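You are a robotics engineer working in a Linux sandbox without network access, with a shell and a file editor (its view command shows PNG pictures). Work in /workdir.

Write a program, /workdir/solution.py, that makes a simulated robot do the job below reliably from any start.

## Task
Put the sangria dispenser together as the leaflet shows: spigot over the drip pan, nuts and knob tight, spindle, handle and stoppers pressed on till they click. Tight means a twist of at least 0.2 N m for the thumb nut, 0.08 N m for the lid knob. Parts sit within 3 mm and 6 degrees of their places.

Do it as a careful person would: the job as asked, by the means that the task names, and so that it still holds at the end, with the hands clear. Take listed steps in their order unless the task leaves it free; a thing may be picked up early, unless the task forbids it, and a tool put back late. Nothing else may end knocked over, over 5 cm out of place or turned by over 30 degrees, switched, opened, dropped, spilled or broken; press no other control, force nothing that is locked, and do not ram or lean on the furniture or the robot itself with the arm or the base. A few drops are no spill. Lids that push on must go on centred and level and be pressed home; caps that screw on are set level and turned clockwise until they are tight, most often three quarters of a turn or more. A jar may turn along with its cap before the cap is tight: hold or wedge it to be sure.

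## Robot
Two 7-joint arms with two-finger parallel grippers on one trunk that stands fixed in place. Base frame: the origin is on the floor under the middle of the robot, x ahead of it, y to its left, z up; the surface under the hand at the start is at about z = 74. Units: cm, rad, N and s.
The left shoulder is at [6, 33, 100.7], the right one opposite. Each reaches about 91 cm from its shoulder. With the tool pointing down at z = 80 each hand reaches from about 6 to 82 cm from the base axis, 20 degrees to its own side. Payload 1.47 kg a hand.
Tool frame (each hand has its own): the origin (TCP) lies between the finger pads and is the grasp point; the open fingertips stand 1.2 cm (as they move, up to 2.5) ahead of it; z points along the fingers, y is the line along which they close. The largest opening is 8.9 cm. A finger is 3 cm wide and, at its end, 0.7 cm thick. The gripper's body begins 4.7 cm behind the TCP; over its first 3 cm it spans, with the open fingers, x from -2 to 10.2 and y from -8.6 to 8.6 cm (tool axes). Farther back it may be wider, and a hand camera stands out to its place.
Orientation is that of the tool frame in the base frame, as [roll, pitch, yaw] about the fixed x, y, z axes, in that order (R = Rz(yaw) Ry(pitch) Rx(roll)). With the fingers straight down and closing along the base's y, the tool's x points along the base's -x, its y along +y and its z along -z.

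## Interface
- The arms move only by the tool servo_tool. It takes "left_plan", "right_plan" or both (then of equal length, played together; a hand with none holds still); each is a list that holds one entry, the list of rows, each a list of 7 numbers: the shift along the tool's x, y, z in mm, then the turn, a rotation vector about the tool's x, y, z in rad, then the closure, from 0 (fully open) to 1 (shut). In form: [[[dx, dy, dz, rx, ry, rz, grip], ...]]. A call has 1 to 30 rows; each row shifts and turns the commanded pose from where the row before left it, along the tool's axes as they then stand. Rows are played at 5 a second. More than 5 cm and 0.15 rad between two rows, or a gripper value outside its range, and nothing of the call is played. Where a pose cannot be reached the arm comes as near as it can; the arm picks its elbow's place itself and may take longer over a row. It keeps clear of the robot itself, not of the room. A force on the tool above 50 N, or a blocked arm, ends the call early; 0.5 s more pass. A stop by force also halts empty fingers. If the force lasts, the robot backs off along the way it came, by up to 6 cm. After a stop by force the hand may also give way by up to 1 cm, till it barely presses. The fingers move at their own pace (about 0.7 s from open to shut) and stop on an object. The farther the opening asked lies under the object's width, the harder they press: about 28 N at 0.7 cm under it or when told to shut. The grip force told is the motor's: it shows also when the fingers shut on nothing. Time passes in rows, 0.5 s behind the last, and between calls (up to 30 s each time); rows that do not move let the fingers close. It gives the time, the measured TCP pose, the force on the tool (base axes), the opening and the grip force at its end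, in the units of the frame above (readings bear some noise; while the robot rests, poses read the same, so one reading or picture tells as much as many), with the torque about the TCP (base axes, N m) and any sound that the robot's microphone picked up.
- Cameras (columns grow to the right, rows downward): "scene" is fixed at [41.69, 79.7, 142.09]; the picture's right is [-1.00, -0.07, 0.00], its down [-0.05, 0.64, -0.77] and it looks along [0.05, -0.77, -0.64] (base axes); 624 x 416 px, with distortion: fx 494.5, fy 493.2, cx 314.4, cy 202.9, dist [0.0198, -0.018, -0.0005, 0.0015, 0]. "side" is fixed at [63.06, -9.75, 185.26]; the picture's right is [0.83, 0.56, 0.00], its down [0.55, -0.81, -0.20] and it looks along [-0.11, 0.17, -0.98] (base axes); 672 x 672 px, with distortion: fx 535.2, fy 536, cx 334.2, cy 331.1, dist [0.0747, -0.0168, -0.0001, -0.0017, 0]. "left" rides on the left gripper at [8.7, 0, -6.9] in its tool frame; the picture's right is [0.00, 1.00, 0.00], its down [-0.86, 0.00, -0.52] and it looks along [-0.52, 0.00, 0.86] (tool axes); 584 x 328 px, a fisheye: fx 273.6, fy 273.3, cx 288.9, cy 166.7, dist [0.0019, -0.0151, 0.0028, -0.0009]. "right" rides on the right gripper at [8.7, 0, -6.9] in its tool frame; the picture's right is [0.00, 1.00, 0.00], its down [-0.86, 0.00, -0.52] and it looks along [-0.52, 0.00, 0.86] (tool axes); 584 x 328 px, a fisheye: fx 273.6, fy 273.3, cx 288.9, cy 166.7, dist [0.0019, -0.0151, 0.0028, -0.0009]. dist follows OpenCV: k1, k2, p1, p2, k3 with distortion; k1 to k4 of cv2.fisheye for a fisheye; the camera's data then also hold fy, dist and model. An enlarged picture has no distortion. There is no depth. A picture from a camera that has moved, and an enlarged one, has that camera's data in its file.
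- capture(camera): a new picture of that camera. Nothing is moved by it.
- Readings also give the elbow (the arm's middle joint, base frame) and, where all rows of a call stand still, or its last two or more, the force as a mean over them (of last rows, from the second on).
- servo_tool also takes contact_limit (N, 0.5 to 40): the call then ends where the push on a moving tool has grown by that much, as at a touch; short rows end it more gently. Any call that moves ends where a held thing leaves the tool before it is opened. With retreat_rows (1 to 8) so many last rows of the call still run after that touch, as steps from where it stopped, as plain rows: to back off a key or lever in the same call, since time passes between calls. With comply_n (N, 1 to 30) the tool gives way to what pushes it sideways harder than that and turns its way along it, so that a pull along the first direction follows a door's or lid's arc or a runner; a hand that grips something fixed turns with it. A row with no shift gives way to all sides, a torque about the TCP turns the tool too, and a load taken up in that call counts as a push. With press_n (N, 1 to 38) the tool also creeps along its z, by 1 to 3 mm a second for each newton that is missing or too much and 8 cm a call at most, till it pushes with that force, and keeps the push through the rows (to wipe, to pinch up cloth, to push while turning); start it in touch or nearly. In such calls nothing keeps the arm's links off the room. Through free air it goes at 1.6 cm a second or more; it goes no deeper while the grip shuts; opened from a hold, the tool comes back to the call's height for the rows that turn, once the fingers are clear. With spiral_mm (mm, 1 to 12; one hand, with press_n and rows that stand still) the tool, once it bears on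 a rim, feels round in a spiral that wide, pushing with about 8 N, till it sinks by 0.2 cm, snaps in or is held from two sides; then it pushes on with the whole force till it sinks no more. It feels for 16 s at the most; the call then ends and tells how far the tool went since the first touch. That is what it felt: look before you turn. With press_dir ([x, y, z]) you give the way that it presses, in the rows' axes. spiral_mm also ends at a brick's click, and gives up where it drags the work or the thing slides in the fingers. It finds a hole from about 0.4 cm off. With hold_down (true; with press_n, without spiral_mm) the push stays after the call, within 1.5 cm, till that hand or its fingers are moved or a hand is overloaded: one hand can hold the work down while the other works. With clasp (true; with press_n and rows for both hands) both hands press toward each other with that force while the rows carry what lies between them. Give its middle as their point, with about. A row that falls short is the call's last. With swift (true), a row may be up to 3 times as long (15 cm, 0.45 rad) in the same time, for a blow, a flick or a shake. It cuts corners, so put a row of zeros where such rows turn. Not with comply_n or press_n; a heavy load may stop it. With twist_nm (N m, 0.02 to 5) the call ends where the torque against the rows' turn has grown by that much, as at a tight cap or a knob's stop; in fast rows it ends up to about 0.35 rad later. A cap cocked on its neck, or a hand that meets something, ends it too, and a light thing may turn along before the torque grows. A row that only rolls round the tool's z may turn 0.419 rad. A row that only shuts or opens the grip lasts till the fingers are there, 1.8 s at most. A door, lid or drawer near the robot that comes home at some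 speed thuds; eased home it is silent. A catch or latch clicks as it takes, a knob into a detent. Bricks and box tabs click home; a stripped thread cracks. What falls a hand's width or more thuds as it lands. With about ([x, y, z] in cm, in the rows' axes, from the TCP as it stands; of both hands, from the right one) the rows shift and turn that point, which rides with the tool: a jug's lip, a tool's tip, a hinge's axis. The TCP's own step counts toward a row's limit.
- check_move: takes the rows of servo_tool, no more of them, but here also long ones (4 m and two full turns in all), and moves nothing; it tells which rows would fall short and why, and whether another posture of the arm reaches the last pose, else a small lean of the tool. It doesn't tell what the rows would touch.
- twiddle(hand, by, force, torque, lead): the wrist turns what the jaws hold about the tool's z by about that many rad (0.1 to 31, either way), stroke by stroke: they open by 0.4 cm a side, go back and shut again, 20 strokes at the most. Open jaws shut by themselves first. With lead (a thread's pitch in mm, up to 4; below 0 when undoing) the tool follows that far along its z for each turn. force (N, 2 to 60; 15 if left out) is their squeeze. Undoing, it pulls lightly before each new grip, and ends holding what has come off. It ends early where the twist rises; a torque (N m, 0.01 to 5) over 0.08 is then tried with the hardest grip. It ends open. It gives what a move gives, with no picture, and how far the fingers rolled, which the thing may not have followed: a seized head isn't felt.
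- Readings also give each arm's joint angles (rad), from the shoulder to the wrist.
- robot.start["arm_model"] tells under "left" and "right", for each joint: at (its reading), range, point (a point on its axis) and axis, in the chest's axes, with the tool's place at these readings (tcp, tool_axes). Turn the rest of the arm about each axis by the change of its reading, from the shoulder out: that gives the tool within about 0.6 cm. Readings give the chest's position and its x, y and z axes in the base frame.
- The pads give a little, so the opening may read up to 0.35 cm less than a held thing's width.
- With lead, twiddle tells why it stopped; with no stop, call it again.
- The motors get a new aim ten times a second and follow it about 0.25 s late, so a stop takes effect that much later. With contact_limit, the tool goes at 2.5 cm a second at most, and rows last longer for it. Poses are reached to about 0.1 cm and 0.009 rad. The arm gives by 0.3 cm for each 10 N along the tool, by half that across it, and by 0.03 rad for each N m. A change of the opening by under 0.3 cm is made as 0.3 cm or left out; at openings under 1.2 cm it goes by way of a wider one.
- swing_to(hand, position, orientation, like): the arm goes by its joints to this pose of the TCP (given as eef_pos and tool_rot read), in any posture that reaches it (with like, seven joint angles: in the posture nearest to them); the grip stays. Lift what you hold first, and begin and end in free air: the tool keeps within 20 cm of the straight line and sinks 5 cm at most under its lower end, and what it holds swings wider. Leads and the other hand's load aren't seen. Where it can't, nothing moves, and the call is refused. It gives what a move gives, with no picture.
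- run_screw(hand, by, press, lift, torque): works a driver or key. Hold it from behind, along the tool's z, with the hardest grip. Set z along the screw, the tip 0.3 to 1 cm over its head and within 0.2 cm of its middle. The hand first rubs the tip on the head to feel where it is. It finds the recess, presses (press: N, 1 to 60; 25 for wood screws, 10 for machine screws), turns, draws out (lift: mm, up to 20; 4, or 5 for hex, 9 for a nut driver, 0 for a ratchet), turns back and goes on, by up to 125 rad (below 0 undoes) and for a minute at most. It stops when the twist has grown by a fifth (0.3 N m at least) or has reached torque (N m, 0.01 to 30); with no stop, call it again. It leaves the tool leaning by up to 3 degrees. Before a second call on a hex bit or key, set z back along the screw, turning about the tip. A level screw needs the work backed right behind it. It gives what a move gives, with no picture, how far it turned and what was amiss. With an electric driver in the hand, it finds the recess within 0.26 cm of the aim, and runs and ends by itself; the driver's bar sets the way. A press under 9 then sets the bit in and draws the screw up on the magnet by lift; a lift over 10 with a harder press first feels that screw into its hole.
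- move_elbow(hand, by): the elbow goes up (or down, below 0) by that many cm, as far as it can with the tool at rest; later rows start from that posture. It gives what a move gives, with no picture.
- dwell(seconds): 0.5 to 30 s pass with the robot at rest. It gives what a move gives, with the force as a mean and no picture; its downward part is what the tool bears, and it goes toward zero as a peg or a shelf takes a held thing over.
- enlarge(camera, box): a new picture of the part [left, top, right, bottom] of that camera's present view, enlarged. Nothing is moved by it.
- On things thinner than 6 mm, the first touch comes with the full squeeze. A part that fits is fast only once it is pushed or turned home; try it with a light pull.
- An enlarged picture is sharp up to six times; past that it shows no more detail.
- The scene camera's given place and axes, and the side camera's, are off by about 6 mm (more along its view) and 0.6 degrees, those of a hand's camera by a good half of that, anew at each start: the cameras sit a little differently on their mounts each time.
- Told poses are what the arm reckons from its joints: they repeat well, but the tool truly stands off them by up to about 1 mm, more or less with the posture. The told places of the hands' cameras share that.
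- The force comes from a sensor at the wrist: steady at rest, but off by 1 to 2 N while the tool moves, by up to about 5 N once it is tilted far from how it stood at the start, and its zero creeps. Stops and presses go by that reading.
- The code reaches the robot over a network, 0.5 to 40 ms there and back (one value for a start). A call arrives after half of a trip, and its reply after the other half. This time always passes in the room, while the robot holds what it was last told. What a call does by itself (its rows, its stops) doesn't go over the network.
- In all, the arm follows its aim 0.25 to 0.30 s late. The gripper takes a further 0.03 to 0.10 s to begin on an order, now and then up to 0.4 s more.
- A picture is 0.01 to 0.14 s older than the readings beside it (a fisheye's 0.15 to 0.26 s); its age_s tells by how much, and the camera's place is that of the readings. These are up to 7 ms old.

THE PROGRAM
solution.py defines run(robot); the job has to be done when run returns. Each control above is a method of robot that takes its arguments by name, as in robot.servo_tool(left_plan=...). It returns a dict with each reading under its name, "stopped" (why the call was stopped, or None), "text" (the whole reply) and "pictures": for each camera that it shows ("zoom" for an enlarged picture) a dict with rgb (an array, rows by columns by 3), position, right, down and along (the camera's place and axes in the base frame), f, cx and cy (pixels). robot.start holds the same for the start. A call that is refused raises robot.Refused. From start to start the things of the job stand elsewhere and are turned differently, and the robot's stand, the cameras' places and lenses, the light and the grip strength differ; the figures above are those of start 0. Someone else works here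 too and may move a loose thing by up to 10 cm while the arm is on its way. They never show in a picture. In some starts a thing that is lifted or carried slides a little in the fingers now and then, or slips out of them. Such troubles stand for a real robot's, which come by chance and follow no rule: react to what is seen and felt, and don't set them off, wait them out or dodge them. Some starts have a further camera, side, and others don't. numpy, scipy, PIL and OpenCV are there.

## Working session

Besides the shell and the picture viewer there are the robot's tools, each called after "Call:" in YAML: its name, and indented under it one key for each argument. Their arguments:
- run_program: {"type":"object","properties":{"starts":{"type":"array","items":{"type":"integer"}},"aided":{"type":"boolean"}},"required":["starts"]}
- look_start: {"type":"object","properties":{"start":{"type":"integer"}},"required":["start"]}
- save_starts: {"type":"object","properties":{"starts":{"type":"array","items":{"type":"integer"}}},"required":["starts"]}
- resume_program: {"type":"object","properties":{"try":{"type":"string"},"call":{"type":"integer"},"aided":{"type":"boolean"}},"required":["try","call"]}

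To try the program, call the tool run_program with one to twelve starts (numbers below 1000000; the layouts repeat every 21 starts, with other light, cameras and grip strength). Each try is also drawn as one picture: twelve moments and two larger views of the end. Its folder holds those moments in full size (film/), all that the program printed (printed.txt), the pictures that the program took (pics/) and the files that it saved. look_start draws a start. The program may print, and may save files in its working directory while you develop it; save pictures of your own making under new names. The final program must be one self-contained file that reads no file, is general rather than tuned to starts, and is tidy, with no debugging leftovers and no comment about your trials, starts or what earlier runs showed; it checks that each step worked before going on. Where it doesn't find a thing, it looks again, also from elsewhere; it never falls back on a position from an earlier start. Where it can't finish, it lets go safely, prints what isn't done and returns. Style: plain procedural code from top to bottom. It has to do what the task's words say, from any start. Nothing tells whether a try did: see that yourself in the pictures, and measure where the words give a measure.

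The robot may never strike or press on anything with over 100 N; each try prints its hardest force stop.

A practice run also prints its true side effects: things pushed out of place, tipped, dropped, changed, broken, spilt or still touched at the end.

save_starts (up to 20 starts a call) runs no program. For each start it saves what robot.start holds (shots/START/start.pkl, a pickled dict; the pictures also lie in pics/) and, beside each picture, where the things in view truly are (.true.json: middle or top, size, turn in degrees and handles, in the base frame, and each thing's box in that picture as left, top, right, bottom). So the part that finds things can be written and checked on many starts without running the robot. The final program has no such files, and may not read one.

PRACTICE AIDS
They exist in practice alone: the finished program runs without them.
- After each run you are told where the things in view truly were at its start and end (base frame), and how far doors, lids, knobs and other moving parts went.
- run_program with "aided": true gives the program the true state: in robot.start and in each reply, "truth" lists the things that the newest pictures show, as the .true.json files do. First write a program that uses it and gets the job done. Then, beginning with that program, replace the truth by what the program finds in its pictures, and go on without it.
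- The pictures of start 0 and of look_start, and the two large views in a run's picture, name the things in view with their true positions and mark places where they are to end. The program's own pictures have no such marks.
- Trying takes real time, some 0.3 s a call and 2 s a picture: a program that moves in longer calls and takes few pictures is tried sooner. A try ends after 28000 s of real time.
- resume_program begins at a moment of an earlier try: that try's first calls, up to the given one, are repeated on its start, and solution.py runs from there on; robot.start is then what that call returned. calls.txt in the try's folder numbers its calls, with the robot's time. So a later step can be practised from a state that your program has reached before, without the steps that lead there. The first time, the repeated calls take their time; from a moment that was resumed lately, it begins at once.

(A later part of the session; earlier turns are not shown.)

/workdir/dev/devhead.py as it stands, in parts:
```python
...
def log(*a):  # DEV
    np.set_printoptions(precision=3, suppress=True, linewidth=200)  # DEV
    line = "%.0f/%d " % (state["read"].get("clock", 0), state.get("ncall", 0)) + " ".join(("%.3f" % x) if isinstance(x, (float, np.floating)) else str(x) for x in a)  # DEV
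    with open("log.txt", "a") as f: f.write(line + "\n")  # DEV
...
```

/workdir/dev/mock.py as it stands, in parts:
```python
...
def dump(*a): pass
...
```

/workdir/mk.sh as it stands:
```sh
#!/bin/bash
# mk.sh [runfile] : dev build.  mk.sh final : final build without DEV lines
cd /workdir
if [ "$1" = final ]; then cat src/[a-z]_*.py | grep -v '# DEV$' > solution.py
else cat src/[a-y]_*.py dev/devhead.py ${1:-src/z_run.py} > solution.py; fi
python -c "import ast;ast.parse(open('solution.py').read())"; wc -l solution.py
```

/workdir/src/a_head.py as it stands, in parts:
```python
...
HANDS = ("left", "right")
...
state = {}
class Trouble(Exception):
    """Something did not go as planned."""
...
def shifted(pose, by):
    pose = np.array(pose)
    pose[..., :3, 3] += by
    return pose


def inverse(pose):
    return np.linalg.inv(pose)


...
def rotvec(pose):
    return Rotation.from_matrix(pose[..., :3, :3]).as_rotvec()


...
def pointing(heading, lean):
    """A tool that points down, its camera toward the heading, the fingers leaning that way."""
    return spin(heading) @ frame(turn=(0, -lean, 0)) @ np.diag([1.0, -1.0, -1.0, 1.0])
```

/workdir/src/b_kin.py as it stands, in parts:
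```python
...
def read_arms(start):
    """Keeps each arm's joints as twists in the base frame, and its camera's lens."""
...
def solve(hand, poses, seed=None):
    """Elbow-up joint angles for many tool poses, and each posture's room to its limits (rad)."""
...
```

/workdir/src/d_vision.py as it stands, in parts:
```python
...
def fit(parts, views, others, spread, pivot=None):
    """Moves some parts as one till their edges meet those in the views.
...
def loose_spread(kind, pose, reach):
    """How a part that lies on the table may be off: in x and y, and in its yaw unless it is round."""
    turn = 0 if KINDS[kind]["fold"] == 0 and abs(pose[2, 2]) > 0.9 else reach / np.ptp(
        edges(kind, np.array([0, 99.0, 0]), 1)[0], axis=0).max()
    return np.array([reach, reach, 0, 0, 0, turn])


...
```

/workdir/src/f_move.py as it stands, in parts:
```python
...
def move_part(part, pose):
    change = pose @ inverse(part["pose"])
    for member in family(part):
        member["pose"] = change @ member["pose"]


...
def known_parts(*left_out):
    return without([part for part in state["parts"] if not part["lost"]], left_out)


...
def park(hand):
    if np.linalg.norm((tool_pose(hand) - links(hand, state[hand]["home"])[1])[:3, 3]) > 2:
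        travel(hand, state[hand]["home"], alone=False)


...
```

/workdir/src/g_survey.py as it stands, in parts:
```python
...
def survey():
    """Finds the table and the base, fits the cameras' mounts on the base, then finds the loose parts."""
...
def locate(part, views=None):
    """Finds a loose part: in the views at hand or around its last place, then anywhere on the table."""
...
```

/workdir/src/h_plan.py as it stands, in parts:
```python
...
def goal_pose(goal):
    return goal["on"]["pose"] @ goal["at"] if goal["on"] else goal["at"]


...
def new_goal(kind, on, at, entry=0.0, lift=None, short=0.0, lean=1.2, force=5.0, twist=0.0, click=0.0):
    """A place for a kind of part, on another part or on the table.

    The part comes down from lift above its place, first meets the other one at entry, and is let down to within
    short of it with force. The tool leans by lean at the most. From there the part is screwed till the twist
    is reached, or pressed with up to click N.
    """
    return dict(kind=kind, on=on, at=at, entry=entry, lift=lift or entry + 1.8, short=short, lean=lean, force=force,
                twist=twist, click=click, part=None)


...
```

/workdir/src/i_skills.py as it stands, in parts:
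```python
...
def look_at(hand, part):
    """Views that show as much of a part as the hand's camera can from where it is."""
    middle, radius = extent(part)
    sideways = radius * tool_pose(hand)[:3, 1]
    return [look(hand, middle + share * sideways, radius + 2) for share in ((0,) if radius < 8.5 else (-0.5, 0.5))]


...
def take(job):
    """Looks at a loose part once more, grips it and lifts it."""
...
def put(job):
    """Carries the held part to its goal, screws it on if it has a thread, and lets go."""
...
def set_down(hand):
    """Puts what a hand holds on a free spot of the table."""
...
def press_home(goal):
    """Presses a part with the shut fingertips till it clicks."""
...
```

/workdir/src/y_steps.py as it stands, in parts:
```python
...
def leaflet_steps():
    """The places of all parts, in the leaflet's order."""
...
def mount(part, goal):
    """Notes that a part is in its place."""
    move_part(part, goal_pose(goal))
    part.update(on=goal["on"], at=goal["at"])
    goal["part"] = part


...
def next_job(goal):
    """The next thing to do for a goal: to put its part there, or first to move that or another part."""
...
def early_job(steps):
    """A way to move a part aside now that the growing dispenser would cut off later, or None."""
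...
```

View /workdir/start0/pics/000_side.png

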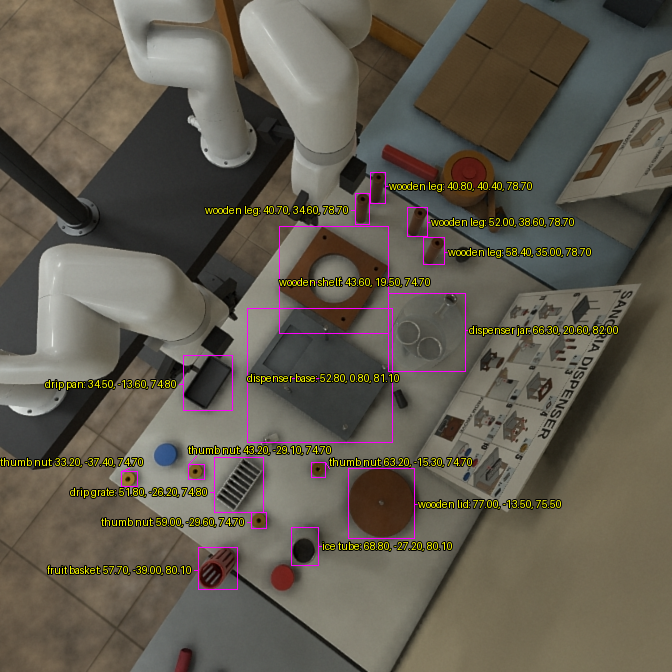

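```bash
cd /workdir && cat dev/off.py; ls runs; ls runs/013_start3; tail -5 runs/013_start3/calls.txt; tail -12 runs/013_start3/trace.txt | cut -c1-260; cat dev/e5.py | head -30
```

```text
import pickle,time,glob,json,os,sys
import numpy as np
np.set_printoptions(precision=3,suppress=True,linewidth=200)
for f in sorted(glob.glob('/workdir/src/[a-y]_*.py')): exec(compile(open(f).read(),f,'exec'),globals())
def truth(n):
    out={}
    for f in glob.glob(f'/workdir/shots/{n%21}/pics/*.true.json'):
        for t in json.load(open(f))['things']: out[(t['name'],*t['centre'])]=t
    return list(out.values())
def loadv(f,hand=None,w=8.87):
    j=json.load(open(f[:-3]+'json'));j['rgb']=cv2.imread(f)[...,::-1].copy()
    v=make_view(hand or ('left' if j['position'][1]>0 else 'right'),j);v['name']=f;v['blinds']=finger_solids(v['told']@inverse(CAMERA),w);v['raw']=j['rgb'];v['known']=np.zeros(j['rgb'].shape[:2],'f4');return v
def init(n): read_arms(pickle.load(open(f'/workdir/shots/{n%21}/start.pkl','rb')))
def overlay(v,parts,scale=1,box=None,others=None,gamma=0.75):
    im=(255*(v['raw'][...,::-1]/255.)**gamma).astype(np.uint8);o=np.zeros(2)
    if box is not None: im=im[box[1]:box[3],box[0]:box[2]];o=np.array(box[:2])
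    im=cv2.resize(im,None,fx=scale,fy=scale,interpolation=cv2.INTER_CUBIC if scale>1 else cv2.INTER_AREA)
    for p in parts:
        X,_=shown_edges([p],v,[q for q in (parts if others is None else others) if q is not p])
        if len(X):
            for u in (project(v,X)-o+0.5)*scale-0.5: cv2.circle(im,tuple(np.round(u).astype(int).tolist()),1 if scale>=1 else 0,(0,255,0),-1)
    return im
def sheet(ims,cols,out='/workdir/tmp/a.png'):
    ims=list(ims);h=max(i.shape[0] for i in ims);w=max(i.shape[1] for i in ims)
    ims=[np.pad(i,((0,h-i.shape[0]),(0,w-i.shape[1]),(0,0))) for i in ims]
    while len(ims)%cols:ims.append(ims[0]*0)
    cv2.imwrite(out,np.vstack([np.hstack(ims[i:i+cols]) for i in range(0,len(ims),cols)]))
def yawof(T): return np.arctan2(T[1,0],T[0,0])
def ortho(views,z=0,area=(10,110,-62,62),pitch=0.2):
    g=np.dstack(np.meshgrid(np.arange(area[1],area[0],-pitch),np.arange(area[3],area[2],-pitch),indexing='ij'));t=0;c=0
    for v in views:
        px=project(v,np.dstack([g,np.full(g.shape[:2],74.+z)]));w=in_picture(v,px)[...,None];t=t+sample(v['rgb'],px)*w;c=c+w
    return (t/np.maximum(c,1))[...,::-1].astype(np.uint8).copy()
002_start0
003_start0
004_start0
005_start0
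006_start0
007_start0
008_start0
009_start0
010_start0
011_start0
012_start1
012_start10
012_start2
012_start3
012_start4
012_start5
013_start0
013_start1
013_start2
013_start3
013_start4
013_start5
013_start6
013_start7
013_start8
013_start9
014_start4
015_start10
015_start11
015_start12
015_start13
015_start14
015_start15
015_start16
015_start17
015_start18
015_start2
015_start4
015_start5
016_start3
017_start3
018_start14
018_start16
018_start17
018_start18
018_start19
calls.txt
film
film.png
log.txt
pics
printed.txt
solution.py
survey.pkl
trace.txt
68 145.4 s dwell
69 145.4 s enlarge
70 149.7 s swing_to
71 150.7 s dwell
72 150.7 s enlarge
61 132.6 swing l 0  e[63.13, 36.31, 116.78] t[-3.136, -0.445, -1.573] w[0.4, -0.3, 0.4] t[0.08, 0.05, -0.04] w8.88 | 
62 133.6 dwell 
63 133.6 enlar l 0 {'box': [204, 26, 374, 196]} e[63.18, 36.27, 116.73] t[-3.14, -0.445, -1.574] w[0.9, -0.5, 0.4] t[0.1, 0.1, -0.06] w8.88 | 
64 135.1 swing l 0  e[59.33, 17.41, 116.67] t[3.138, 0.101, -1.963] w[0.4, 0.3, 0.7] t[-0.06, 0.07, 0.01] w8.88 | 
65 136.1 dwell 
66 136.1 enlar l 0 {'box': [203, 27, 373, 197]} e[59.34, 17.45, 116.64] t[3.138, 0.1, -1.963] w[0.3, 0.6, 0.4] t[-0.09, 0.05, 0.0] w8.88 | 
67 144.4 swing l 0  e[57.22, -18.38, 92.27] t[-3.138, -0.45, -1.576] w[0.9, -0.5, 0.5] t[0.1, 0.1, -0.06] w8.88 | 
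68 145.4 dwell 
69 145.4 enlar l 0 {'box': [239, 61, 339, 161]} e[57.21, -18.39, 92.27] t[-3.138, -0.45, -1.576] w[0.9, -0.4, 0.4] t[0.08, 0.11, -0.06] w8.88 | 
70 149.7 swing l 0  e[42.37, -26.18, 86.48] t[-3.136, -0.951, -0.005] w[0.3, -0.3, -0.2] t[0.02, -0.01, 0.05] w8.88 | 
71 150.7 dwell 
72 150.7 enlar l 0 {'box': [240, 63, 340, 163]} e[42.39, -26.16, 86.48] t[-3.135, -0.951, -0.005] w[0.3, -0.3, 0.1] t[0.02, 0.03, 0.06] w8.88 | 


def run(robot):
    reload(robot,'/workdir/runs/013_start3/survey.pkl',3)
    park('left');park('right')
    T=shifted(pointing(-np.pi/2,0),[42,-12,112])
    travel('right',solve('right',T)[0][0],alone=False)
    L=pointing(-np.pi/2-0.0,1.9)
    L=spin(np.pi)@pointing(np.pi/2,0)
    L=pointing(-np.pi/2,1.0)@spin(np.pi)
    L=shifted(L,np.array([42,-12,117])-30*(L@CAMERA@frame(turn=(0.15,0,0)))[:3,2]-(L@CAMERA)[:3,3])
    q,room=solve('left',L);log(room,L)
    travel('left',q[0],alone=False)
    rec=[]
    for w,a in((5.2,0),(0,0),(8.87,0),(3.0,0),(3.0,1.57)):
        set_opening('right',w)
        if a: move('right',T@spin(a))
        look('left',np.array([42,-12,117]),13);rec.append((tool_pose('right'),reading('right','width')))
    state['rec']=rec
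    dump('end')
```

```bash
cd /workdir && cat > src/z_run.py <<'EOF'


def carry_out(job):
    """Takes a part and puts it on another one or on the table."""
    part, goal = job["part"], job["goal"]
    log("JOB", part["kind"], "->", goal["on"] and goal["on"]["kind"], job["hand"], "cost", job["cost"], "tilt", job["tilt"], "lean", np.arccos(min(1, -(part["pose"] @ job["pose"])[2, 2])), part["pose"][:3, 3], goal_pose(goal)[:3, 3])  # DEV
    take(job)
    put(job)
    if goal["on"]:
        mount(part, goal)
    else:
        move_part(part, goal["at"])
    check(job["hand"], part, goal)


def check(hand, part, goal):
    pose, quality = fit([part], look_at(hand, part), known_parts(part), loose_spread(part["kind"], part["pose"], 0.3) + [0, 0, 0.3, 0, 0, 0])
    log("check", part["kind"], round(quality, 2), (pose - part["pose"])[:3, 3], rotvec(pose @ inverse(part["pose"])))  # DEV


def recover():
    """Frees the hands after trouble, and finds the parts that are no longer where they were."""
    for hand in HANDS:
        if state[hand]["held"]:
            set_down(hand)
    for part in state["parts"]:
        if part["lost"]:
            locate(part)


def do_step(goal):
    """Brings a part to its place, with whatever has to be moved for that. Tries again after trouble."""
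    troubles = 0
    for _ in range(16):
        try:
            recover()
            if goal["part"] is None:
                carry_out(goal["ahead"] and early_job(state["steps"]) or next_job(goal))
            if goal["part"] is not None:
                return press_home(goal) if goal["click"] else None
        except Trouble as trouble:
            log("TROUBLE", trouble)  # DEV
            troubles += 1
            if troubles == 2:
                raise
    raise Trouble(f"the {goal['kind']} cannot be brought to its place")


def assemble():
    for i, goal in enumerate(state["steps"]):
        if goal["done"]:
            continue
        dump(f"s{i}")  # DEV
        log("STEP", i, goal["kind"])  # DEV
        goal["ahead"] = i in (0, 4, 11)
        do_step(goal)
        goal["done"] = True


def run(robot):
    state.update(robot=robot, read=dict(robot.start), heard=0, steps=[])
    read_arms(robot.start)
    for hand, y in zip(HANDS, (48, -48)):
        state[hand]["home"] = solve(hand, shifted(pointing(0, 0.1), [30, y, 114]))[0][0]
    try:
        survey()
        state["steps"] = leaflet_steps()
        assemble()
        for hand in HANDS:
            park(hand)
    except Exception as trouble:
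        log(_tb.format_exc())  # DEV
        print("Not done:", trouble)
    dump("end")  # DEV
EOF
sed -i 's/twist=twist, click=click, part=None)/twist=twist, click=click, part=None, done=False)/' src/h_plan.py && ./mk.sh
```

```text
1719 solution.py
```

Call:
run_program:
  starts: [1,3,10,11]

```text
start 1: the program ran to its end; ended at 457 s after 270 calls; force stops 0; side effects: disp nut3 is still touched; picture: runs/019_start1/film.png
truly, at the start (base frame, cm): dispenser base middle [58.7, 5.6, 81.1], turned -87.0 degrees; wooden leg middle [47.6, 44.6, 78.7], turned -100.0 degrees; wooden leg middle [36.8, 15.2, 78.7], turned 110.0 degrees; wooden leg middle [64.0, 43.2, 78.7], turned 117.0 degrees; wooden leg middle [75.1, 43.3, 78.7], turned -45.0 degrees; wooden shelf middle [48.9, 30.7, 74.7], turned -7.0 degrees; drip pan middle [44.5, -11.9, 74.8], turned -98.0 degrees; drip grate middle [55.5, -11.4, 74.8], turned -150.0 degrees; dispenser jar middle [71.2, 29.6, 82.0], turned -89.0 degrees; ice tube middle [50.1, -26.5, 80.1], turned 155.0 degrees; fruit basket middle [82.7, -24.8, 80.1], turned 28.0 degrees; wooden lid middle [89.2, -10.6, 75.5], turned 101.0 degrees; thumb nut middle [42.5, 4.8, 74.7], turned -99.0 degrees; thumb nut middle [38.8, -30.2, 74.7], turned 58.0 degrees; thumb nut middle [70.8, -18.8, 74.7], turned -63.0 degrees; thumb nut middle [73.2, -13.1, 74.7], turned 89.0 degrees
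truly, at the end (base frame, cm): dispenser base middle [58.8, 5.6, 81.1], turned -87.0 degrees; wooden leg middle [56.3, -1.2, 80.5], turned -143.0 degrees; wooden leg middle [69.5, -0.4, 80.5], turned 87.0 degrees; wooden leg middle [68.7, 12.8, 80.5], turned 92.0 degrees; wooden leg middle [55.5, 12.0, 80.5], turned -117.0 degrees; wooden shelf middle [62.4, 5.9, 86.0], turned 3.0 degrees; drip pan middle [44.5, -11.9, 74.8], turned -98.0 degrees; drip grate middle [55.5, -11.4, 74.8], turned -150.0 degrees; dispenser jar middle [71.2, 29.6, 82.0], turned -89.0 degrees; ice tube middle [50.1, -26.5, 80.1], turned 155.0 degrees; fruit basket middle [82.7, -24.8, 80.1], turned 28.0 degrees; wooden lid middle [89.2, -10.6, 75.5], turned 101.0 degrees; thumb nut middle [42.5, 4.8, 74.7], turned -99.0 degrees; thumb nut middle [38.8, -30.2, 74.7], turned 58.0 degrees; thumb nut middle [69.5, -0.4, 88.0], turned 117.0 degrees; thumb nut middle [73.4, -8.0, 74.7], turned 89.0 degrees
Not done: a move was stopped: stopped in row 1 (right hand): the held thing left the tool; the commanded pose is now the measured one

start 3: the program ran to its end; ended at 329 s after 183 calls; force stops 0; side effects: disp shelf is still touched; picture: runs/019_start3/film.png
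truly, at the start (base frame, cm): dispenser base middle [48.4, 5.6, 81.1], turned 92.0 degrees; wooden leg middle [31.6, 25.2, 78.7], turned 50.0 degrees; wooden leg middle [72.7, 42.8, 78.7], turned 79.0 degrees; wooden leg middle [42.7, 41.4, 78.7], turned 138.0 degrees; wooden leg middle [60.3, 44.2, 78.7], turned -85.0 degrees; wooden shelf middle [43.5, 26.8, 74.7], turned -90.0 degrees; drip pan middle [34.9, -19.2, 74.8], turned -108.0 degrees; drip grate middle [45.4, -18.7, 74.8], turned 117.0 degrees; dispenser jar middle [63.2, 26.5, 82.0], turned 92.0 degrees; ice tube middle [72.3, -18.4, 80.1], turned -78.0 degrees; fruit basket middle [65.9, -24.9, 80.1], turned -177.0 degrees; wooden lid middle [73.2, -6.2, 75.5], turned -75.0 degrees; thumb nut middle [32.5, 5.8, 74.7], turned 109.0 degrees; thumb nut middle [36.5, -28.6, 74.7], turned 136.0 degrees; thumb nut middle [54.2, -21.0, 74.7], turned -117.0 degrees; thumb nut middle [43.0, -8.5, 74.7], turned -38.0 degrees
truly, at the end (base frame, cm): dispenser base middle [48.4, 5.6, 81.1], turned 92.0 degrees; wooden leg middle [51.0, 12.3, 80.5], turned 16.0 degrees; wooden leg middle [37.9, 11.9, 80.5], turned 6.0 degrees; wooden leg middle [38.2, -1.3, 80.5], turned 80.0 degrees; wooden leg middle [51.4, -1.0, 80.5], turned -143.0 degrees; wooden shelf middle [43.4, 26.8, 78.6], turned -90.0 degrees; drip pan middle [34.9, -19.2, 74.8], turned -108.0 degrees; drip grate middle [45.4, -18.7, 74.8], turned 117.0 degrees; dispenser jar middle [63.2, 26.5, 82.0], turned 92.0 degrees; ice tube middle [72.3, -18.4, 80.1], turned -78.0 degrees; fruit basket middle [65.9, -24.9, 80.1], turned -177.0 degrees; wooden lid middle [73.2, -6.2, 75.5], turned -75.0 degrees; thumb nut middle [32.5, 5.8, 74.7],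 turned 109.0 degrees; thumb nut middle [36.5, -28.6, 74.7], turned 136.0 degrees; thumb nut middle [54.2, -21.0, 74.7], turned -117.0 degrees; thumb nut middle [43.0, -8.5, 74.7], turned -38.0 degrees
Not done: there is no room to set the shelf down

start 10: the program ran to its end; ended at 737 s after 422 calls; force stops 0; side effects: none; picture: runs/019_start10/film.png
truly, at the start (base frame, cm): dispenser base middle [35.3, -6.2, 81.1], turned -79.0 degrees; wooden leg middle [55.7, 26.2, 78.7], turned -163.0 degrees; wooden leg middle [57.6, 31.7, 78.7], turned 21.0 degrees; wooden leg middle [62.4, 30.4, 78.7], turned 171.0 degrees; wooden leg middle [65.2, 25.2, 78.7], turned 78.0 degrees; wooden shelf middle [32.6, 16.7, 74.7], turned -91.0 degrees; drip pan middle [25.0, -24.4, 74.8], turned -133.0 degrees; drip grate middle [45.7, -28.8, 74.8], turned -139.0 degrees; dispenser jar middle [56.5, 13.3, 82.0], turned -82.0 degrees; ice tube middle [37.5, -39.2, 80.1], turned 171.0 degrees; fruit basket middle [54.5, -38.7, 80.1], turned -90.0 degrees; wooden lid middle [63.8, -19.1, 75.5], turned 69.0 degrees; thumb nut middle [34.8, -28.3, 74.7], turned 68.0 degrees; thumb nut middle [24.3, -38.1, 74.7], turned -123.0 degrees; thumb nut middle [34.2, -21.7, 74.7], turned -43.0 degrees; thumb nut middle [27.8, -33.1, 74.7], turned -86.0 degrees
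truly, at the end (base frame, cm): dispenser base middle [35.7, -5.7, 81.1], turned -81.0 degrees; wooden leg middle [46.9, -10.5, 80.5], turned 74.0 degrees; wooden leg middle [44.8, 2.5, 80.5], turned -2.0 degrees; wooden leg middle [33.9, -12.7, 80.5], turned 168.0 degrees; wooden leg middle [31.8, 0.3, 80.6], turned -34.0 degrees; wooden shelf middle [39.3, -5.1, 86.0], turned -171.0 degrees; drip pan middle [25.0, -24.4, 74.8], turned -133.0 degrees; drip grate middle [45.7, -28.8, 74.8], turned -139.0 degrees; dispenser jar middle [56.5, 13.3, 82.0], turned -82.0 degrees; ice tube middle [37.5, -39.2, 80.1], turned 171.0 degrees; fruit basket middle [54.5, -38.7, 80.1], turned -90.0 degrees; wooden lid middle [63.8, -19.1, 75.5], turned 69.0 degrees; thumb nut middle [46.9, -10.5, 87.4], turned 14.0 degrees; thumb nut middle [24.3, -38.1, 74.7], turned -123.0 degrees; thumb nut middle [34.2, -21.7, 74.7], turned -43.0 degrees; thumb nut middle [27.8, -33.1, 74.7], turned -86.0 degrees
Not done: the nut slipped out of the fingers

start 11: the program ran to its end; ended at 488 s after 297 calls; force stops 0; side effects: disp base is still touched; picture: runs/019_start11/film.png
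truly, at the start (base frame, cm): dispenser base middle [52.1, -12.8, 81.1], turned -85.0 degrees; wooden leg middle [51.4, 22.9, 78.7], turned 141.0 degrees; wooden leg middle [67.1, 18.9, 78.7], turned 27.0 degrees; wooden leg middle [34.6, -8.5, 78.7], turned 1.0 degrees; wooden leg middle [63.2, 24.0, 78.7], turned 142.0 degrees; wooden shelf middle [43.5, 6.8, 74.7], turned -90.0 degrees; drip pan middle [37.8, -32.0, 74.8], turned -81.0 degrees; drip grate middle [48.8, -26.8, 74.8], turned -3.0 degrees; dispenser jar middle [63.4, 5.6, 82.0], turned -99.0 degrees; ice tube middle [73.5, -25.3, 80.1], turned -83.0 degrees; fruit basket middle [59.1, -52.5, 80.1], turned 54.0 degrees; wooden lid middle [82.5, -37.2, 75.5], turned 73.0 degrees; thumb nut middle [54.5, -38.4, 74.7], turned 165.0 degrees; thumb nut middle [47.7, -40.6, 74.7], turned -88.0 degrees; thumb nut middle [35.7, -16.9, 74.7], turned 129.0 degrees; thumb nut middle [34.5, -41.2, 74.7], turned -146.0 degrees
truly, at the end (base frame, cm): dispenser base middle [52.1, -12.8, 81.1], turned -85.0 degrees; wooden leg middle [61.9, -5.4, 80.5], turned 128.0 degrees; wooden leg middle [48.7, -6.4, 80.5], turned -58.0 degrees; wooden leg middle [62.9, -18.5, 80.5], turned -24.0 degrees; wooden leg middle [49.8, -19.7, 80.5], turned 115.0 degrees; wooden shelf middle [55.9, -12.5, 86.0], turned -85.0 degrees; drip pan middle [37.8, -32.0, 74.8], turned -81.0 degrees; drip grate middle [48.8, -26.8, 74.8], turned -3.0 degrees; dispenser jar middle [63.4, 5.6, 82.0], turned -99.0 degrees; ice tube middle [73.5, -25.3, 80.1], turned -83.0 degrees; fruit basket middle [59.1, -52.5, 80.1], turned 54.0 degrees; wooden lid middle [82.5, -37.2, 75.5], turned 73.0 degrees; thumb nut middle [67.7, -17.6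, 74.7], turned 159.0 degrees; thumb nut middle [63.6, -38.9, 75.4], turned -81.0 degrees; thumb nut middle [35.7, -16.9, 74.7], turned 129.0 degrees; thumb nut middle [34.5, -41.2, 74.7], turned -146.0 degrees
Not done: the nut slipped out of the fingers
```

```bash
cd /workdir; for n in 1 3; do echo == $n; grep -v " found \| confirm \| calib " runs/019_start$n/log.txt | cut -c1-200 | grep -v '^  ' | head -70; done
```

```text
== 1
151/71 STEP 0 leg
151/71 JOB leg -> base right cost 0.975 tilt 0.000 lean 0.160 [36.592 15.136 74.   ] [69.218 -0.447 75.8  ]
169/77 refit leg 0.750 [ 0.091  0.045 -0.   ] [-0. -0.  0.]
178/83 take leg right False 2.48 2.600 [-0.019 -0.001 -0.021]
184/88 refit leg 0.840 [-0.115 -0.042 -0.088] [-0.01   0.005 -0.001]
184/89 refit base 0.810 [-0.006 -0.024  0.   ] [0. 0. 0.]
193/92 lower leg [ 0.033  0.042 -0.098] [-0.4 -0.2  0.1]
196/96 check leg 0.820 [ 0.057  0.075 -0.147] [-0. -0. -0.]
196/96 STEP 1 leg
196/96 JOB leg -> base left cost 0.777 tilt 0.000 lean 0.000 [63.856 43.149 74.   ] [68.53  12.714 75.8  ]
206/102 refit leg 0.680 [-0.06  -0.106 -0.   ] [ 0. -0.  0.]
214/108 take leg left False 2.56 2.600 [-0.013 -0.053  0.015]
220/113 refit leg 0.800 [-0.077 -0.036 -0.236] [-0.001 -0.004  0.   ]
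220/114 refit base 0.830 [ 0.024 -0.053 -0.   ] [ 0. -0.  0.]
233/120 lower leg [-0.121  0.125 -0.195] [-1.7 -2.3  1. ]
236/124 check leg 0.850 [-0.001  0.062 -0.268] [ 0. -0.  0.]
236/124 STEP 2 leg
236/124 JOB leg -> base left cost 0.735 tilt 0.000 lean 0.000 [47.417 44.642 74.   ] [56.056 -1.206 75.8  ]
243/129 refit leg 0.690 [ 0.003 -0.186 -0.   ] [0. 0. 0.]
252/135 take leg left False 2.56 2.600 [ 0.018  0.011 -0.015]
257/140 refit leg 0.790 [-0.098 -0.053 -0.167] [ 0.002  0.    -0.   ]
257/141 refit base 0.790 [-0.024  0.011 -0.   ] [-0.    -0.     0.001]
268/147 lower leg [-0.08  -0.014 -0.157] [-0.9  0.7  0.9]
271/151 check leg 0.850 [ 0.07  -0.052 -0.204] [-0.  0.  0.]
271/151 STEP 3 leg
271/151 JOB leg -> base left cost 0.855 tilt 0.000 lean 0.080 [74.98  43.214 74.   ] [55.341 11.984 75.8  ]
279/156 refit leg 0.650 [-0.007 -0.059 -0.   ] [ 0.  0. -0.]
288/162 take leg left False 2.48 2.600 [0.046 0.008 0.001]
293/167 refit leg 0.770 [-0.055 -0.097 -0.072] [-0.003 -0.007 -0.   ]
293/168 refit base 0.820 [ 0.031 -0.001  0.   ] [-0.    -0.    -0.001]
305/174 lower leg [-0.128  0.022 -0.06 ] [-0.1  0.   4.3]
308/178 check leg 0.850 [-0.055 -0.004 -0.204] [-0. -0.  0.]
308/178 STEP 4 shelf
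308/178 JOB shelf -> base left cost 0.495 tilt 0.000 lean 0.000 [48.665 30.683 74.   ] [62.312  5.738 85.3  ]
315/184 refit shelf 0.920 [ 0.096 -0.042 -0.   ] [ 0.    -0.     0.003]
324/190 take shelf left False 3.08 3.050 [ 0.005 -0.014  0.034]
331/196 refit shelf 0.900 [-0.065 -0.093 -0.071] [ 0.002  0.004 -0.006]
331/197 refit base 0.740 [ 0.034  0.054 -0.   ] [ 0.    -0.     0.002]
339/202 lower shelf [ 0.015 -0.049 -0.035] [-1.5  0.3  5.1]
343/207 check shelf 0.920 [-0.009 -0.024 -0.029] [0. 0. 0.]
343/207 STEP 5 nut
343/207 JOB nut -> base right cost 0.808 tilt 0.000 lean 0.160 [ 73.033 -12.969  74.   ] [69.296 -0.429 86.7  ]
351/212 refit nut 0.600 [-0.018 -0.12  -0.   ] [ 0. -0.  0.]
360/218 take nut right False 0.0 2.750 [-0.024  0.056 -0.007]
363/220 TROUBLE the fingers missed the nut
384/233 JOB nut -> base right cost 0.802 tilt 0.000 lean 0.160 [ 70.663 -18.709  74.   ] [69.296 -0.429 86.7  ]
392/237 refit nut 0.640 [ 0.044 -0.111 -0.   ] [ 0. -0.  0.]
400/243 take nut right False 2.81 2.750 [0.002 0.053 0.007]
406/248 refit nut 0.680 [-0.124 -0.064 -0.144] [-0.019 -0.009 -0.002]
406/249 refit base 0.860 [-0.042  0.019  0.   ] [0.    0.    0.002]
412/254 lower nut [0.026 0.029 1.467] [-2.3 -1.2  3.2]
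416/255 stroke 2.393 False [0.061 0.114 0.928] [-0.2  2.8 -0.1] [ 0.12 -0.15  0.03] 2.81
426/259 stroke 2.594 False [ 0.275 -0.197  0.865] [-5.4 -4.4  5.7] [-0.03  0.04  0.08] 2.76
437/263 stroke 2.592 False [-0.023 -0.104  0.787] [-12.2  -0.6   4.4] [0.04 0.25 0.1 ] 2.72
449/267 stroke 2.798 False [0.271 0.027 0.728] [3.7 0.7 3.6] [-0.01 -0.11  0.02] 2.76
457/270 TROUBLE a move was stopped: stopped in row 1 (right hand): the held thing left the tool; the commanded pose is now the measured one
457/270 Traceback (most recent call last):
<run_path>.Trouble: a move was stopped: stopped in row 1 (right hand): the held thing left the tool; the commanded pose is now the measured one

== 3
139/62 STEP 0 leg
139/62 JOB leg -> base left cost 0.717 tilt 0.000 lean 0.000 [60.269 44.231 74.   ] [51.291 -0.88  75.8  ]
156/67 refit leg 0.660 [-0.138 -0.192 -0.   ] [ 0.  0. -0.]
165/73 take leg left False 2.56 2.600 [-0.049 -0.014 -0.035]
171/78 refit leg 0.800 [-0.095 -0.006 -0.079] [0.017 0.002 0.   ]
171/79 refit base 0.800 [-0.103 -0.047  0.   ] [ 0.     0.    -0.003]
182/85 lower leg [-0.071 -0.027 -0.109] [0.3 0.5 1.6]
186/89 check leg 0.830 [-0.097 -0.044 -0.217] [-0.  0. -0.]
186/89 STEP 1 leg
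186/89 JOB leg -> base right cost 0.749 tilt 0.000 lean 0.000 [31.446 25.246 74.   ] [50.812 12.26  75.8  ]
199/95 refit leg 0.660 [ 0.044  0.067 -0.   ] [-0.  0.  0.]
208/101 take leg right False 2.56 2.600 [-0.025  0.003 -0.055]
213/106 refit leg 0.780 [-0.194 -0.132 -0.123] [ 0.002 -0.015  0.   ]
213/107 refit base 0.770 [ 0.164  0.086 -0.   ] [ 0.    -0.     0.004]
221/112 lower leg [-0.029 -0.029  7.701] [ 0.1 -0.2 -0.4]
230/113 lower leg [-0.051 -0.018 -0.122] [-0.3 -1.2  2.8]
233/117 check leg 0.730 [-0.178 -0.083 -0.335] [0. 0. 0.]
233/117 STEP 2 leg
233/117 JOB leg -> base left cost 0.754 tilt 0.000 lean 0.000 [42.494 41.503 74.   ] [38.17  -1.251 75.8  ]
243/123 refit leg 0.660 [-0.083 -0.253 -0.   ] [ 0.  0. -0.]
251/129 take leg left False 2.52 2.600 [-0.062  0.035 -0.065]
258/134 refit leg 0.750 [-0.098 -0.031 -0.069] [ 0.002 -0.015  0.   ]
258/135 refit base 0.770 [-0.164 -0.086  0.   ] [ 0.    -0.    -0.005]
268/138 lower leg [-0.125  0.1   -0.058] [-1.1  1.2  3.6]
271/142 check leg 0.850 [-0.077  0.074 -0.223] [ 0. -0.  0.]
271/142 STEP 3 leg
271/142 JOB leg -> base left cost 0.804 tilt 0.000 lean 0.000 [72.599 42.727 74.   ] [37.621 11.908 75.8  ]
279/147 refit leg 0.630 [-0.077 -0.158 -0.   ] [ 0.  0. -0.]
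287/152 take leg left False 2.6 2.600 [-0.     0.041 -0.045]
293/157 refit leg 0.820 [-0.075 -0.006 -0.151] [ 0.016  0.005 -0.   ]
293/158 refit base 0.790 [ 0.045  0.025 -0.   ] [-0.     0.     0.005]
304/164 lower leg [-0.07   0.093 -0.1  ] [ 0.  -2.9  1.3]
308/168 check leg 0.820 [-0.038  0.033 -0.222] [ 0. -0.  0.]
308/168 STEP 4 shelf
308/168 JOB shelf -> base right cost 0.493 tilt 0.000 lean 0.000 [43.409 26.843 74.   ] [44.439  5.492 85.3  ]
320/176 refit shelf 0.870 [0.015 0.059 0.   ] [ 0.     0.    -0.001]
328/182 take shelf right False 3.04 3.050 [-0.006  0.006 -0.046]
329/183 TROUBLE the right arm has no clear way
329/183 TROUBLE there is no room to set the shelf down
329/183 Traceback (most recent call last):
<run_path>.Trouble: there is no room to set the shelf down
```

```bash
cd /workdir && for n in 10 11; do echo == $n; grep -v " found \| confirm \| calib \| leg" runs/019_start$n/log.txt | cut -c1-170 | grep -v '^  ' | head -70; done; sed -n 213,222p runs/019_start1/trace.txt | cut -c1-250;  sed -n 253,270p runs/019_start1/trace.txt | cut -c1-330
```

```text
== 10
156/77 refit base 0.720 [ 0.041  0.023 -0.   ] [ 0.    -0.    -0.002]
206/88 refit base 0.570 [-0.284  0.035 -0.   ] [-0.     0.     0.013]
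251/113 refit base 0.800 [-0.109  0.272 -0.   ] [-0. -0.  0.]
289/140 refit base 0.800 [ 0.054  0.005 -0.   ] [-0.    -0.    -0.001]
339/152 refit base 0.800 [-0.202  0.201  0.   ] [ 0.   -0.   -0.02]
374/177 refit base 0.820 [ 0.003  0.005 -0.   ] [0.    0.    0.001]
394/187 STEP 4 shelf
394/187 JOB shelf -> base right cost 0.488 tilt 0.000 lean 0.000 [32.655 16.595 74.   ] [38.476 -5.119 85.3  ]
409/195 refit shelf 0.850 [-0.158 -0.042  0.   ] [-0.     0.     0.005]
417/201 take shelf right False 3.08 3.050 [ 0.026  0.033 -0.056]
424/207 refit shelf 0.610 [0.009 0.092 0.252] [0.023 0.025 0.003]
424/208 refit base 0.740 [-0.13   0.042  0.   ] [-0.     0.     0.005]
430/213 lower shelf [ 0.086 -0.088  3.701] [ 0.2  2.4 -0.8]
438/215 lower shelf [0.113 0.005 0.502] [-0.6  0.5 -1.1]
459/221 refit shelf 0.920 [-0.012 -0.092 -0.355] [-0.001  0.05  -0.   ]
459/222 refit base 0.810 [ 0.016 -0.171 -0.   ] [ 0.    -0.    -0.015]
466/227 lower shelf [0.022 0.004 1.463] [-0.7 -0.2  0.1]
472/228 lower shelf [-0.067 -0.017  0.133] [ 0.  -0.3 -0.9]
475/233 check shelf 0.910 [-0.055 -0.036  0.064] [ 0.     0.    -0.004]
475/233 STEP 5 nut
475/233 JOB nut -> base left cost 0.552 tilt 0.000 lean 0.000 [ 34.927 -28.385  74.   ] [ 45.992 -10.667  86.7  ]
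487/239 refit nut 0.540 [-0.027  0.066 -0.   ] [-0.  0.  0.]
496/245 take nut left False 2.75 2.750 [ 0.068 -0.005 -0.071]
501/250 refit nut 0.680 [-0.096  0.119 -0.146] [ 0.016 -0.002 -0.   ]
501/251 refit base 0.770 [ 0.01   0.032 -0.   ] [ 0.    -0.    -0.008]
507/256 lower nut [-0.008  0.014  1.291] [ 0.2 -0.5  0.1]
510/257 stroke 2.804 False [ 0.138 -0.081  0.544] [-6.2  3.5  4. ] [0.32 0.18 0.01] 2.75
519/261 stroke 5.399 False [0.097 0.044 0.364] [-2.6  1.2  3.8] [0.15 0.19 0.04] 2.81
528/265 stroke 5.193 False [-0.052  0.081  0.195] [-0.9  1.5  3.4] [0.26 0.15 0.02] 2.75
542/270 stroke 5.188 False [-0.228 -0.047  0.049] [-4.   2.1  5.4] [0.17 0.13 0.04] 2.69
548/274 stroke 0.000 False [-0.228 -0.047  0.049] [-0.9  0.2  4.4] [ 0.16  0.16 -0.01] 2.69
552/278 stroke 0.000 False [-0.228 -0.047  0.049] [-0.2 -0.6  4.9] [ 0.14  0.1  -0.01] 2.75
556/282 stroke 0.000 False [-0.228 -0.047  0.049] [-0.4  0.8  3.3] [0.13 0.13 0.  ] 2.75
560/286 stroke 0.000 False [-0.228 -0.047  0.049] [-0.7  0.2  3.8] [0.17 0.05 0.02] 2.75
564/290 stroke 0.000 False [-0.228 -0.047  0.049] [-0.5  0.5  3.2] [0.17 0.11 0.01] 2.75
568/294 stroke 0.000 False [-0.228 -0.047  0.049] [-1.2  1.   5.3] [0.16 0.1  0.01] 2.75
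581/299 stroke 5.599 False [-0.324 -0.18   0.025] [-3.2  5.2  7.2] [0.43 0.24 0.09] 2.72
588/303 stroke 0.000 False [-0.324 -0.18   0.025] [-0.6 -0.1  5.8] [0.16 0.14 0.02] 2.72
601/308 stroke 5.395 False [-0.267 -0.387 -0.008] [0.3 3.7 5.9] [0.36 0.24 0.07] 2.69
605/312 stroke 0.000 False [-0.277 -0.387 -0.008] [-0.2  0.9  3.1] [0.14 0.14 0.  ] 2.69
608/316 stroke 0.000 False [-0.277 -0.387 -0.008] [-0.1  1.4  5.1] [ 0.18  0.14 -0.02] 2.69
615/320 stroke 0.000 False [-0.277 -0.387 -0.008] [-2.   1.4  6.4] [0.22 0.17 0.01] 2.69
619/324 stroke 0.002 False [-0.277 -0.387 -0.008] [-0.4 -0.8  4.6] [ 0.18  0.16 -0.03] 2.75
623/328 stroke 0.000 False [-0.277 -0.387 -0.008] [-0.6 -0.8  4.5] [ 0.16  0.05 -0.01] 2.75
627/332 stroke 0.000 False [-0.277 -0.387 -0.008] [-0.5  0.5  2.8] [ 0.18  0.11 -0.01] 2.75
631/336 stroke 0.000 False [-0.277 -0.387 -0.008] [-0.9  0.2  4.2] [0.19 0.05 0.  ] 2.75
644/341 stroke 5.597 False [-0.159 -0.475 -0.046] [-2.3  5.2  5.6] [0.36 0.25 0.07] 2.72
650/345 stroke 0.000 False [-0.159 -0.475 -0.046] [-0.1  0.3  4.8] [0.18 0.19 0.02] 2.72
655/349 stroke 0.000 False [-0.155 -0.473 -0.047] [0.5 0.  3.6] [ 0.15  0.15 -0.03] 2.75
659/353 stroke 0.000 False [-0.158 -0.479 -0.046] [-0.4  0.8  3. ] [0.13 0.15 0.  ] 2.75
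662/357 stroke 0.000 False [-0.158 -0.479 -0.046] [ 0.2 -0.3  4.2] [ 0.16  0.11 -0.01] 2.75
666/361 stroke 0.000 False [-0.158 -0.479 -0.046] [-0.4  0.7  2.9] [0.14 0.15 0.01] 2.75
670/365 stroke 0.000 False [-0.158 -0.479 -0.046] [-0.4  1.2  5.7] [ 0.12  0.13 -0.01] 2.75
674/369 stroke 0.000 False [-0.158 -0.479 -0.046] [-0.5  0.8  2.8] [ 0.14  0.11 -0.01] 2.75
678/373 stroke 0.000 False [-0.158 -0.479 -0.046] [-0.3  1.   5.5] [0.15 0.16 0.  ] 2.75
682/377 stroke 0.000 False [-0.147 -0.482 -0.046] [-0.5  0.9  3. ] [0.13 0.14 0.02] 2.75
695/382 stroke 5.586 False [-0.215 -0.61  -0.079] [-0.8  2.6  3.3] [0.24 0.08 0.25] 2.81
702/386 stroke 0.001 False [-0.22  -0.609 -0.08 ] [0.5 1.  4.3] [0.19 0.25 0.11] 2.72
705/390 stroke 0.000 False [-0.214 -0.609 -0.081] [-0.5  0.7  2.8] [0.07 0.09 0.01] 2.72
709/394 stroke 0.002 False [-0.215 -0.603 -0.091] [-0.9  1.   3.5] [0.09 0.17 0.09] 2.72
713/398 stroke 0.002 False [-0.217 -0.609 -0.092] [-0.9  0.8  2.7] [0.19 0.08 0.26] 2.72
717/402 stroke 0.000 False [-0.217 -0.609 -0.092] [-0.9  1.2  5.6] [0.19 0.27 0.04] 2.72
721/406 stroke 0.002 False [-0.217 -0.61  -0.092] [-0.1  0.2  2.1] [0.12 0.12 0.03] 2.72
724/410 stroke 0.001 False [-0.217 -0.613 -0.092] [-0.1 -1.3  3.7] [ 0.14 -0.1   0.1 ] 2.72
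728/414 stroke 0.002 False [-0.207 -0.612 -0.092] [-1.2  1.5  5.9] [ 0.23  0.01 -0.06] 2.75
732/418 stroke 0.002 False [-0.215 -0.607 -0.092] [-0.4  0.5  2.8] [ 0.26  0.   -0.01] 2.75
735/421 TROUBLE the nut does not get tight
737/422 TROUBLE the nut slipped out of the fingers
737/422 Traceback (most recent call last):
<run_path>.Trouble: the nut slipped out of the fingers
== 11
146/68 JOB spindle -> None right cost 3.766 tilt 0.000 lean 0.000 [71.577 -9.776 74.72 ] [36.995 21.286 74.72 ]
159/72 refit spindle 0.650 [ 0.105 -0.058  0.   ] [-0.    -0.     0.001]
166/77 take spindle right False 2.37 2.400 [ 0.042  0.014 -0.03 ]
174/82 refit spindle 0.680 [ 0.093 -0.092 -0.051] [-0.001  0.013 -0.012]
180/87 lower spindle [ 0.049  0.114 -0.133] [-0.5 -0.4  2.2]
183/91 check spindle 0.680 [ 0.003  0.074 -0.033] [ 0.    -0.    -0.024]
208/104 refit base 0.780 [ 0.018 -0.025 -0.   ] [-0.    -0.     0.002]
243/131 refit base 0.740 [-0.034 -0.014 -0.   ] [0. 0. 0.]
282/158 refit base 0.820 [0.02  0.044 0.   ] [ 0.    -0.    -0.001]
320/185 refit base 0.810 [0.007 0.013 0.   ] [ 0. -0.  0.]
344/196 STEP 4 shelf
344/196 JOB shelf -> base right cost 0.481 tilt 0.000 lean 0.000 [43.523  6.825 74.   ] [ 55.863 -12.517  85.3  ]
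357/204 refit shelf 0.880 [ 0.055  0.009 -0.   ] [-0.    -0.     0.003]
366/210 take shelf right False 3.03 3.050 [-0.038 -0.006  0.054]
371/216 refit shelf 0.900 [ 0.022 -0.014 -0.033] [-0.002  0.003  0.007]
371/217 refit base 0.710 [0.027 0.001 0.   ] [0.    0.    0.001]
379/222 lower shelf [ 0.05  -0.021 -0.033] [-0.9 -1.1  2.6]
382/227 check shelf 0.910 [ 0.038 -0.015 -0.049] [-0.     0.     0.001]
382/227 STEP 5 nut
382/227 JOB nut -> base right cost 0.507 tilt 0.000 lean 0.000 [ 54.493 -38.356  74.   ] [ 63.001 -18.557  86.7  ]
390/232 refit nut 0.540 [ 0.065  0.004 -0.   ] [ 0. -0. -0.]
398/238 take nut right False 2.79 2.750 [-0.018  0.008 -0.021]
403/243 refit nut 0.620 [-0.309 -0.094 -0.302] [-0.016  0.025  0.   ]
403/244 refit base 0.720 [ 0.061 -0.006 -0.   ] [-0.    -0.     0.002]
409/249 lower nut [-0.061 -0.009  1.292] [-1.4 -1.   3.2]
411/250 stroke 2.802 False [0.6   0.239 1.317] [-0.2 -0.9  4.8] [0.08 0.02 0.01] 2.79
421/254 TROUBLE the nut slipped out of the fingers
446/270 JOB nut -> base right cost 0.525 tilt 0.000 lean 0.000 [ 47.721 -40.599  74.   ] [ 63.074 -18.541  86.7  ]
456/275 refit nut 0.510 [ 0.07  -0.025 -0.   ] [-0. -0. -0.]
464/281 take nut right False 2.79 2.750 [ 0.044  0.015 -0.031]
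469/286 refit nut 0.600 [-0.324 -0.115 -0.254] [-0.011  0.033 -0.   ]
469/287 refit base 0.750 [-0.032 -0.001 -0.   ] [-0. -0. -0.]
476/292 lower nut [0.09  0.024 1.366] [-1.6 -0.7  3.3]
478/293 stroke 2.802 False [0.823 0.247 1.39 ] [-1.5 -2.2  5.8] [0.01 0.01 0.02] 2.79
488/297 TROUBLE the nut slipped out of the fingers
488/297 Traceback (most recent call last):
<run_path>.Trouble: the nut slipped out of the fingers

213 355.5 servo r 8 {'contact_limit': 4} e[72.81, -13.04, 78.15] t[-3.14, -0.159, 0.529] w[-0.6, -0.5, -0.3] t[0.06, -0.08, 0.0] w4.8 | 
214 356.2 servo r 1  e[73.01, -13.13, 78.25] t[-3.14, -0.16, 0.52] w[-0.7, -0.3, -0.1] t[0.02, -0.11, 0.0] w4.8 | 
215 356.9 servo r 1  e[72.85, -13.22, 78.21] t[3.138, -0.164, 0.527] w[-0.7, -0.3, -0.4] t[0.01, -0.11, -0.01] w4.8 | 
216 357.7 servo r 1  e[72.92, -13.1, 78.28] t[-3.14, -0.161, 0.52] w[-0.5, 0.0, -0.2] t[-0.02, -0.07, -0.01] w4.8 | 
217 359.2 servo r 5 {'contact_limit': 4} e[73.1, -13.1, 77.05] t[3.138, -0.152, 0.529] w[-0.5, -0.4, -0.2] t[0.05, -0.08, 0.0] w4.8 | 
218 360.4 servo r 1  e[73.09, -13.11, 77.04] t[3.138, -0.152, 0.529] w[-0.5, -0.3, -0.1] t[0.03, -0.08, 0.0] w0.0 | 
219 361.5 servo r 1  e[73.09, -13.11, 77.04] t[3.138, -0.152, 0.529] w[-0.6, -0.3, -0.2] t[0.03, -0.09, 0.0] w4.76 | 
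220 362.6 servo r 2  e[72.0, -13.67, 84.94] t[-3.14, -0.166, 0.52] w[-0.8, -0.2, 0.1] t[0.01, -0.13, 0.0] w4.76 | 
221 364.9 swing r 0  e[66.05, -19.92, 110.68] t[-3.14, -0.45, 0.786] w[-0.3, -0.3, -0.4] t[0.03, -0.07, 0.02] w4.76 | 
222 365.9 dwell 
253 410.0 servo r 1  e[69.37, -0.27, 93.43] t[-3.131, -0.18, 1.365] w[-0.7, -0.3, -0.8] t[0.03, -0.12, -0.02] w2.81 | 
254 412.2 servo r 8 {'contact_limit': 5.0} e[69.48, -0.27, 91.34] t[-3.122, -0.175, 1.363] w[-2.3, -1.2, 3.2] t[0.02, -0.12, -0.02] w2.81 | 
255 416.2 servo r 17 {'twist_nm': 0.3, 'press_n': 5, 'press_dir': [-0.174108137593596, 0.01929217161450357, 0.9845375404412399]} e[69.24, -0.48, 90.8] t[-3.117, -0.173, -1.031] w[-0.2, 2.8, -0.1] t[0.12, -0.15, 0.03] w2.81 | 
256 417.1 servo r 1  e[69.25, -0.68, 90.81] t[-3.126, -0.178, -1.03] w[-0.9, -0.3, -0.4] t[0.03, -0.13, 0.01] w3.69 | 
257 421.3 servo r 18  e[69.71, 0.12, 90.78] t[-3.126, -0.181, 1.574] w[-0.6, -0.3, -0.6] t[0.04, -0.11, -0.02] w3.69 | 
258 422.3 servo r 1  e[69.43, 0.23, 90.76] t[-3.119, -0.18, 1.567] w[-5.8, -0.7, 0.8] t[0.05, 0.06, -0.06] w2.76 | 
259 426.5 servo r 18 {'twist_nm': 0.3, 'press_n': 5, 'press_dir': [-0.17902957342582376, 0.022225748850987784, 0.9835926127858933]} e[69.7, -1.06, 90.7] t[-3.116, -0.185, -1.028] w[-5.4, -4.4, 5.7] t[-0.03, 0.04, 0.08] w2.76 | 
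260 427.8 servo r 1  e[69.69, -1.07, 90.69] t[-3.114, -0.185, -1.028] w[-0.9, -0.2, -0.2] t[0.02, -0.11, 0.02] w3.69 | 
261 432.0 servo r 18  e[69.64, 0.04, 90.41] t[-3.115, -0.19, 1.564] w[-0.7, -0.6, -0.6] t[0.08, -0.11, -0.03] w3.69 | 
262 433.2 servo r 1  e[69.46, 0.14, 90.4] t[-3.112, -0.19, 1.567] w[-5.2, -1.0, 1.0] t[0.02, -0.03, -0.02] w2.76 | 
263 437.3 servo r 18 {'twist_nm': 0.3, 'press_n': 5, 'press_dir': [-0.18885889497650024, 0.029055869894231826, 0.9815742835939341]} e[69.71, -1.06, 90.32] t[-3.119, -0.189, -1.024] w[-12.2, -0.6, 4.4] t[0.04, 0.25, 0.1] w2.72 | 
264 438.7 servo r 1  e[69.7, -1.06, 90.31] t[-3.121, -0.188, -1.023] w[-0.6, -0.2, -0.4] t[0.01, -0.08, 0.01] w3.72 | 
265 443.3 servo r 20  e[69.46, -0.11, 90.04] t[-3.138, -0.181, 1.773] w[-0.8, -0.4, -0.5] t[0.06, -0.13, -0.03] w3.72 | 
266 444.4 servo r 1  e[69.36, -0.13, 90.01] t[-3.135, -0.181, 1.773] w[-3.5, -1.4, 0.1] t[0.03, -0.06, -0.02] w2.76 | 
267 449.1 servo r 20 {'twist_nm': 0.3, 'press_n': 5, 'press_dir': [-0.18001332743985904, 0.00648491015428751, 0.9836427948622004]} e[69.53, -0.75, 89.95] t[-3.126, -0.182, -1.027] w[3.7, 0.7, 3.6] t[-0.01, -0.11, 0.02] w2.76 | 
268 450.9 servo r 1  e[69.53, -0.75, 89.95] t[-3.126, -0.182, -1.027] w[-1.0, 0.0, -0.7] t[-0.04, -0.13, 0.01] w3.76 | 
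269 455.1 servo r 18  e[69.57, -0.13, 89.36] t[-3.112, -0.183, 1.569] w[-0.8, -0.4, -0.6] t[0.04, -0.13, -0.02] w3.76 | 
270 456.8 servo r 1  e[69.5, -0.01, 89.5] t[-3.117, -0.183, 1.571] w[-1.2, -0.7, -0.2] t[0.04, -0.14, -0.02] w2.72 | stopped in row 1 (right hand): the held thing left the tool; the commanded pose is now the measured one
```

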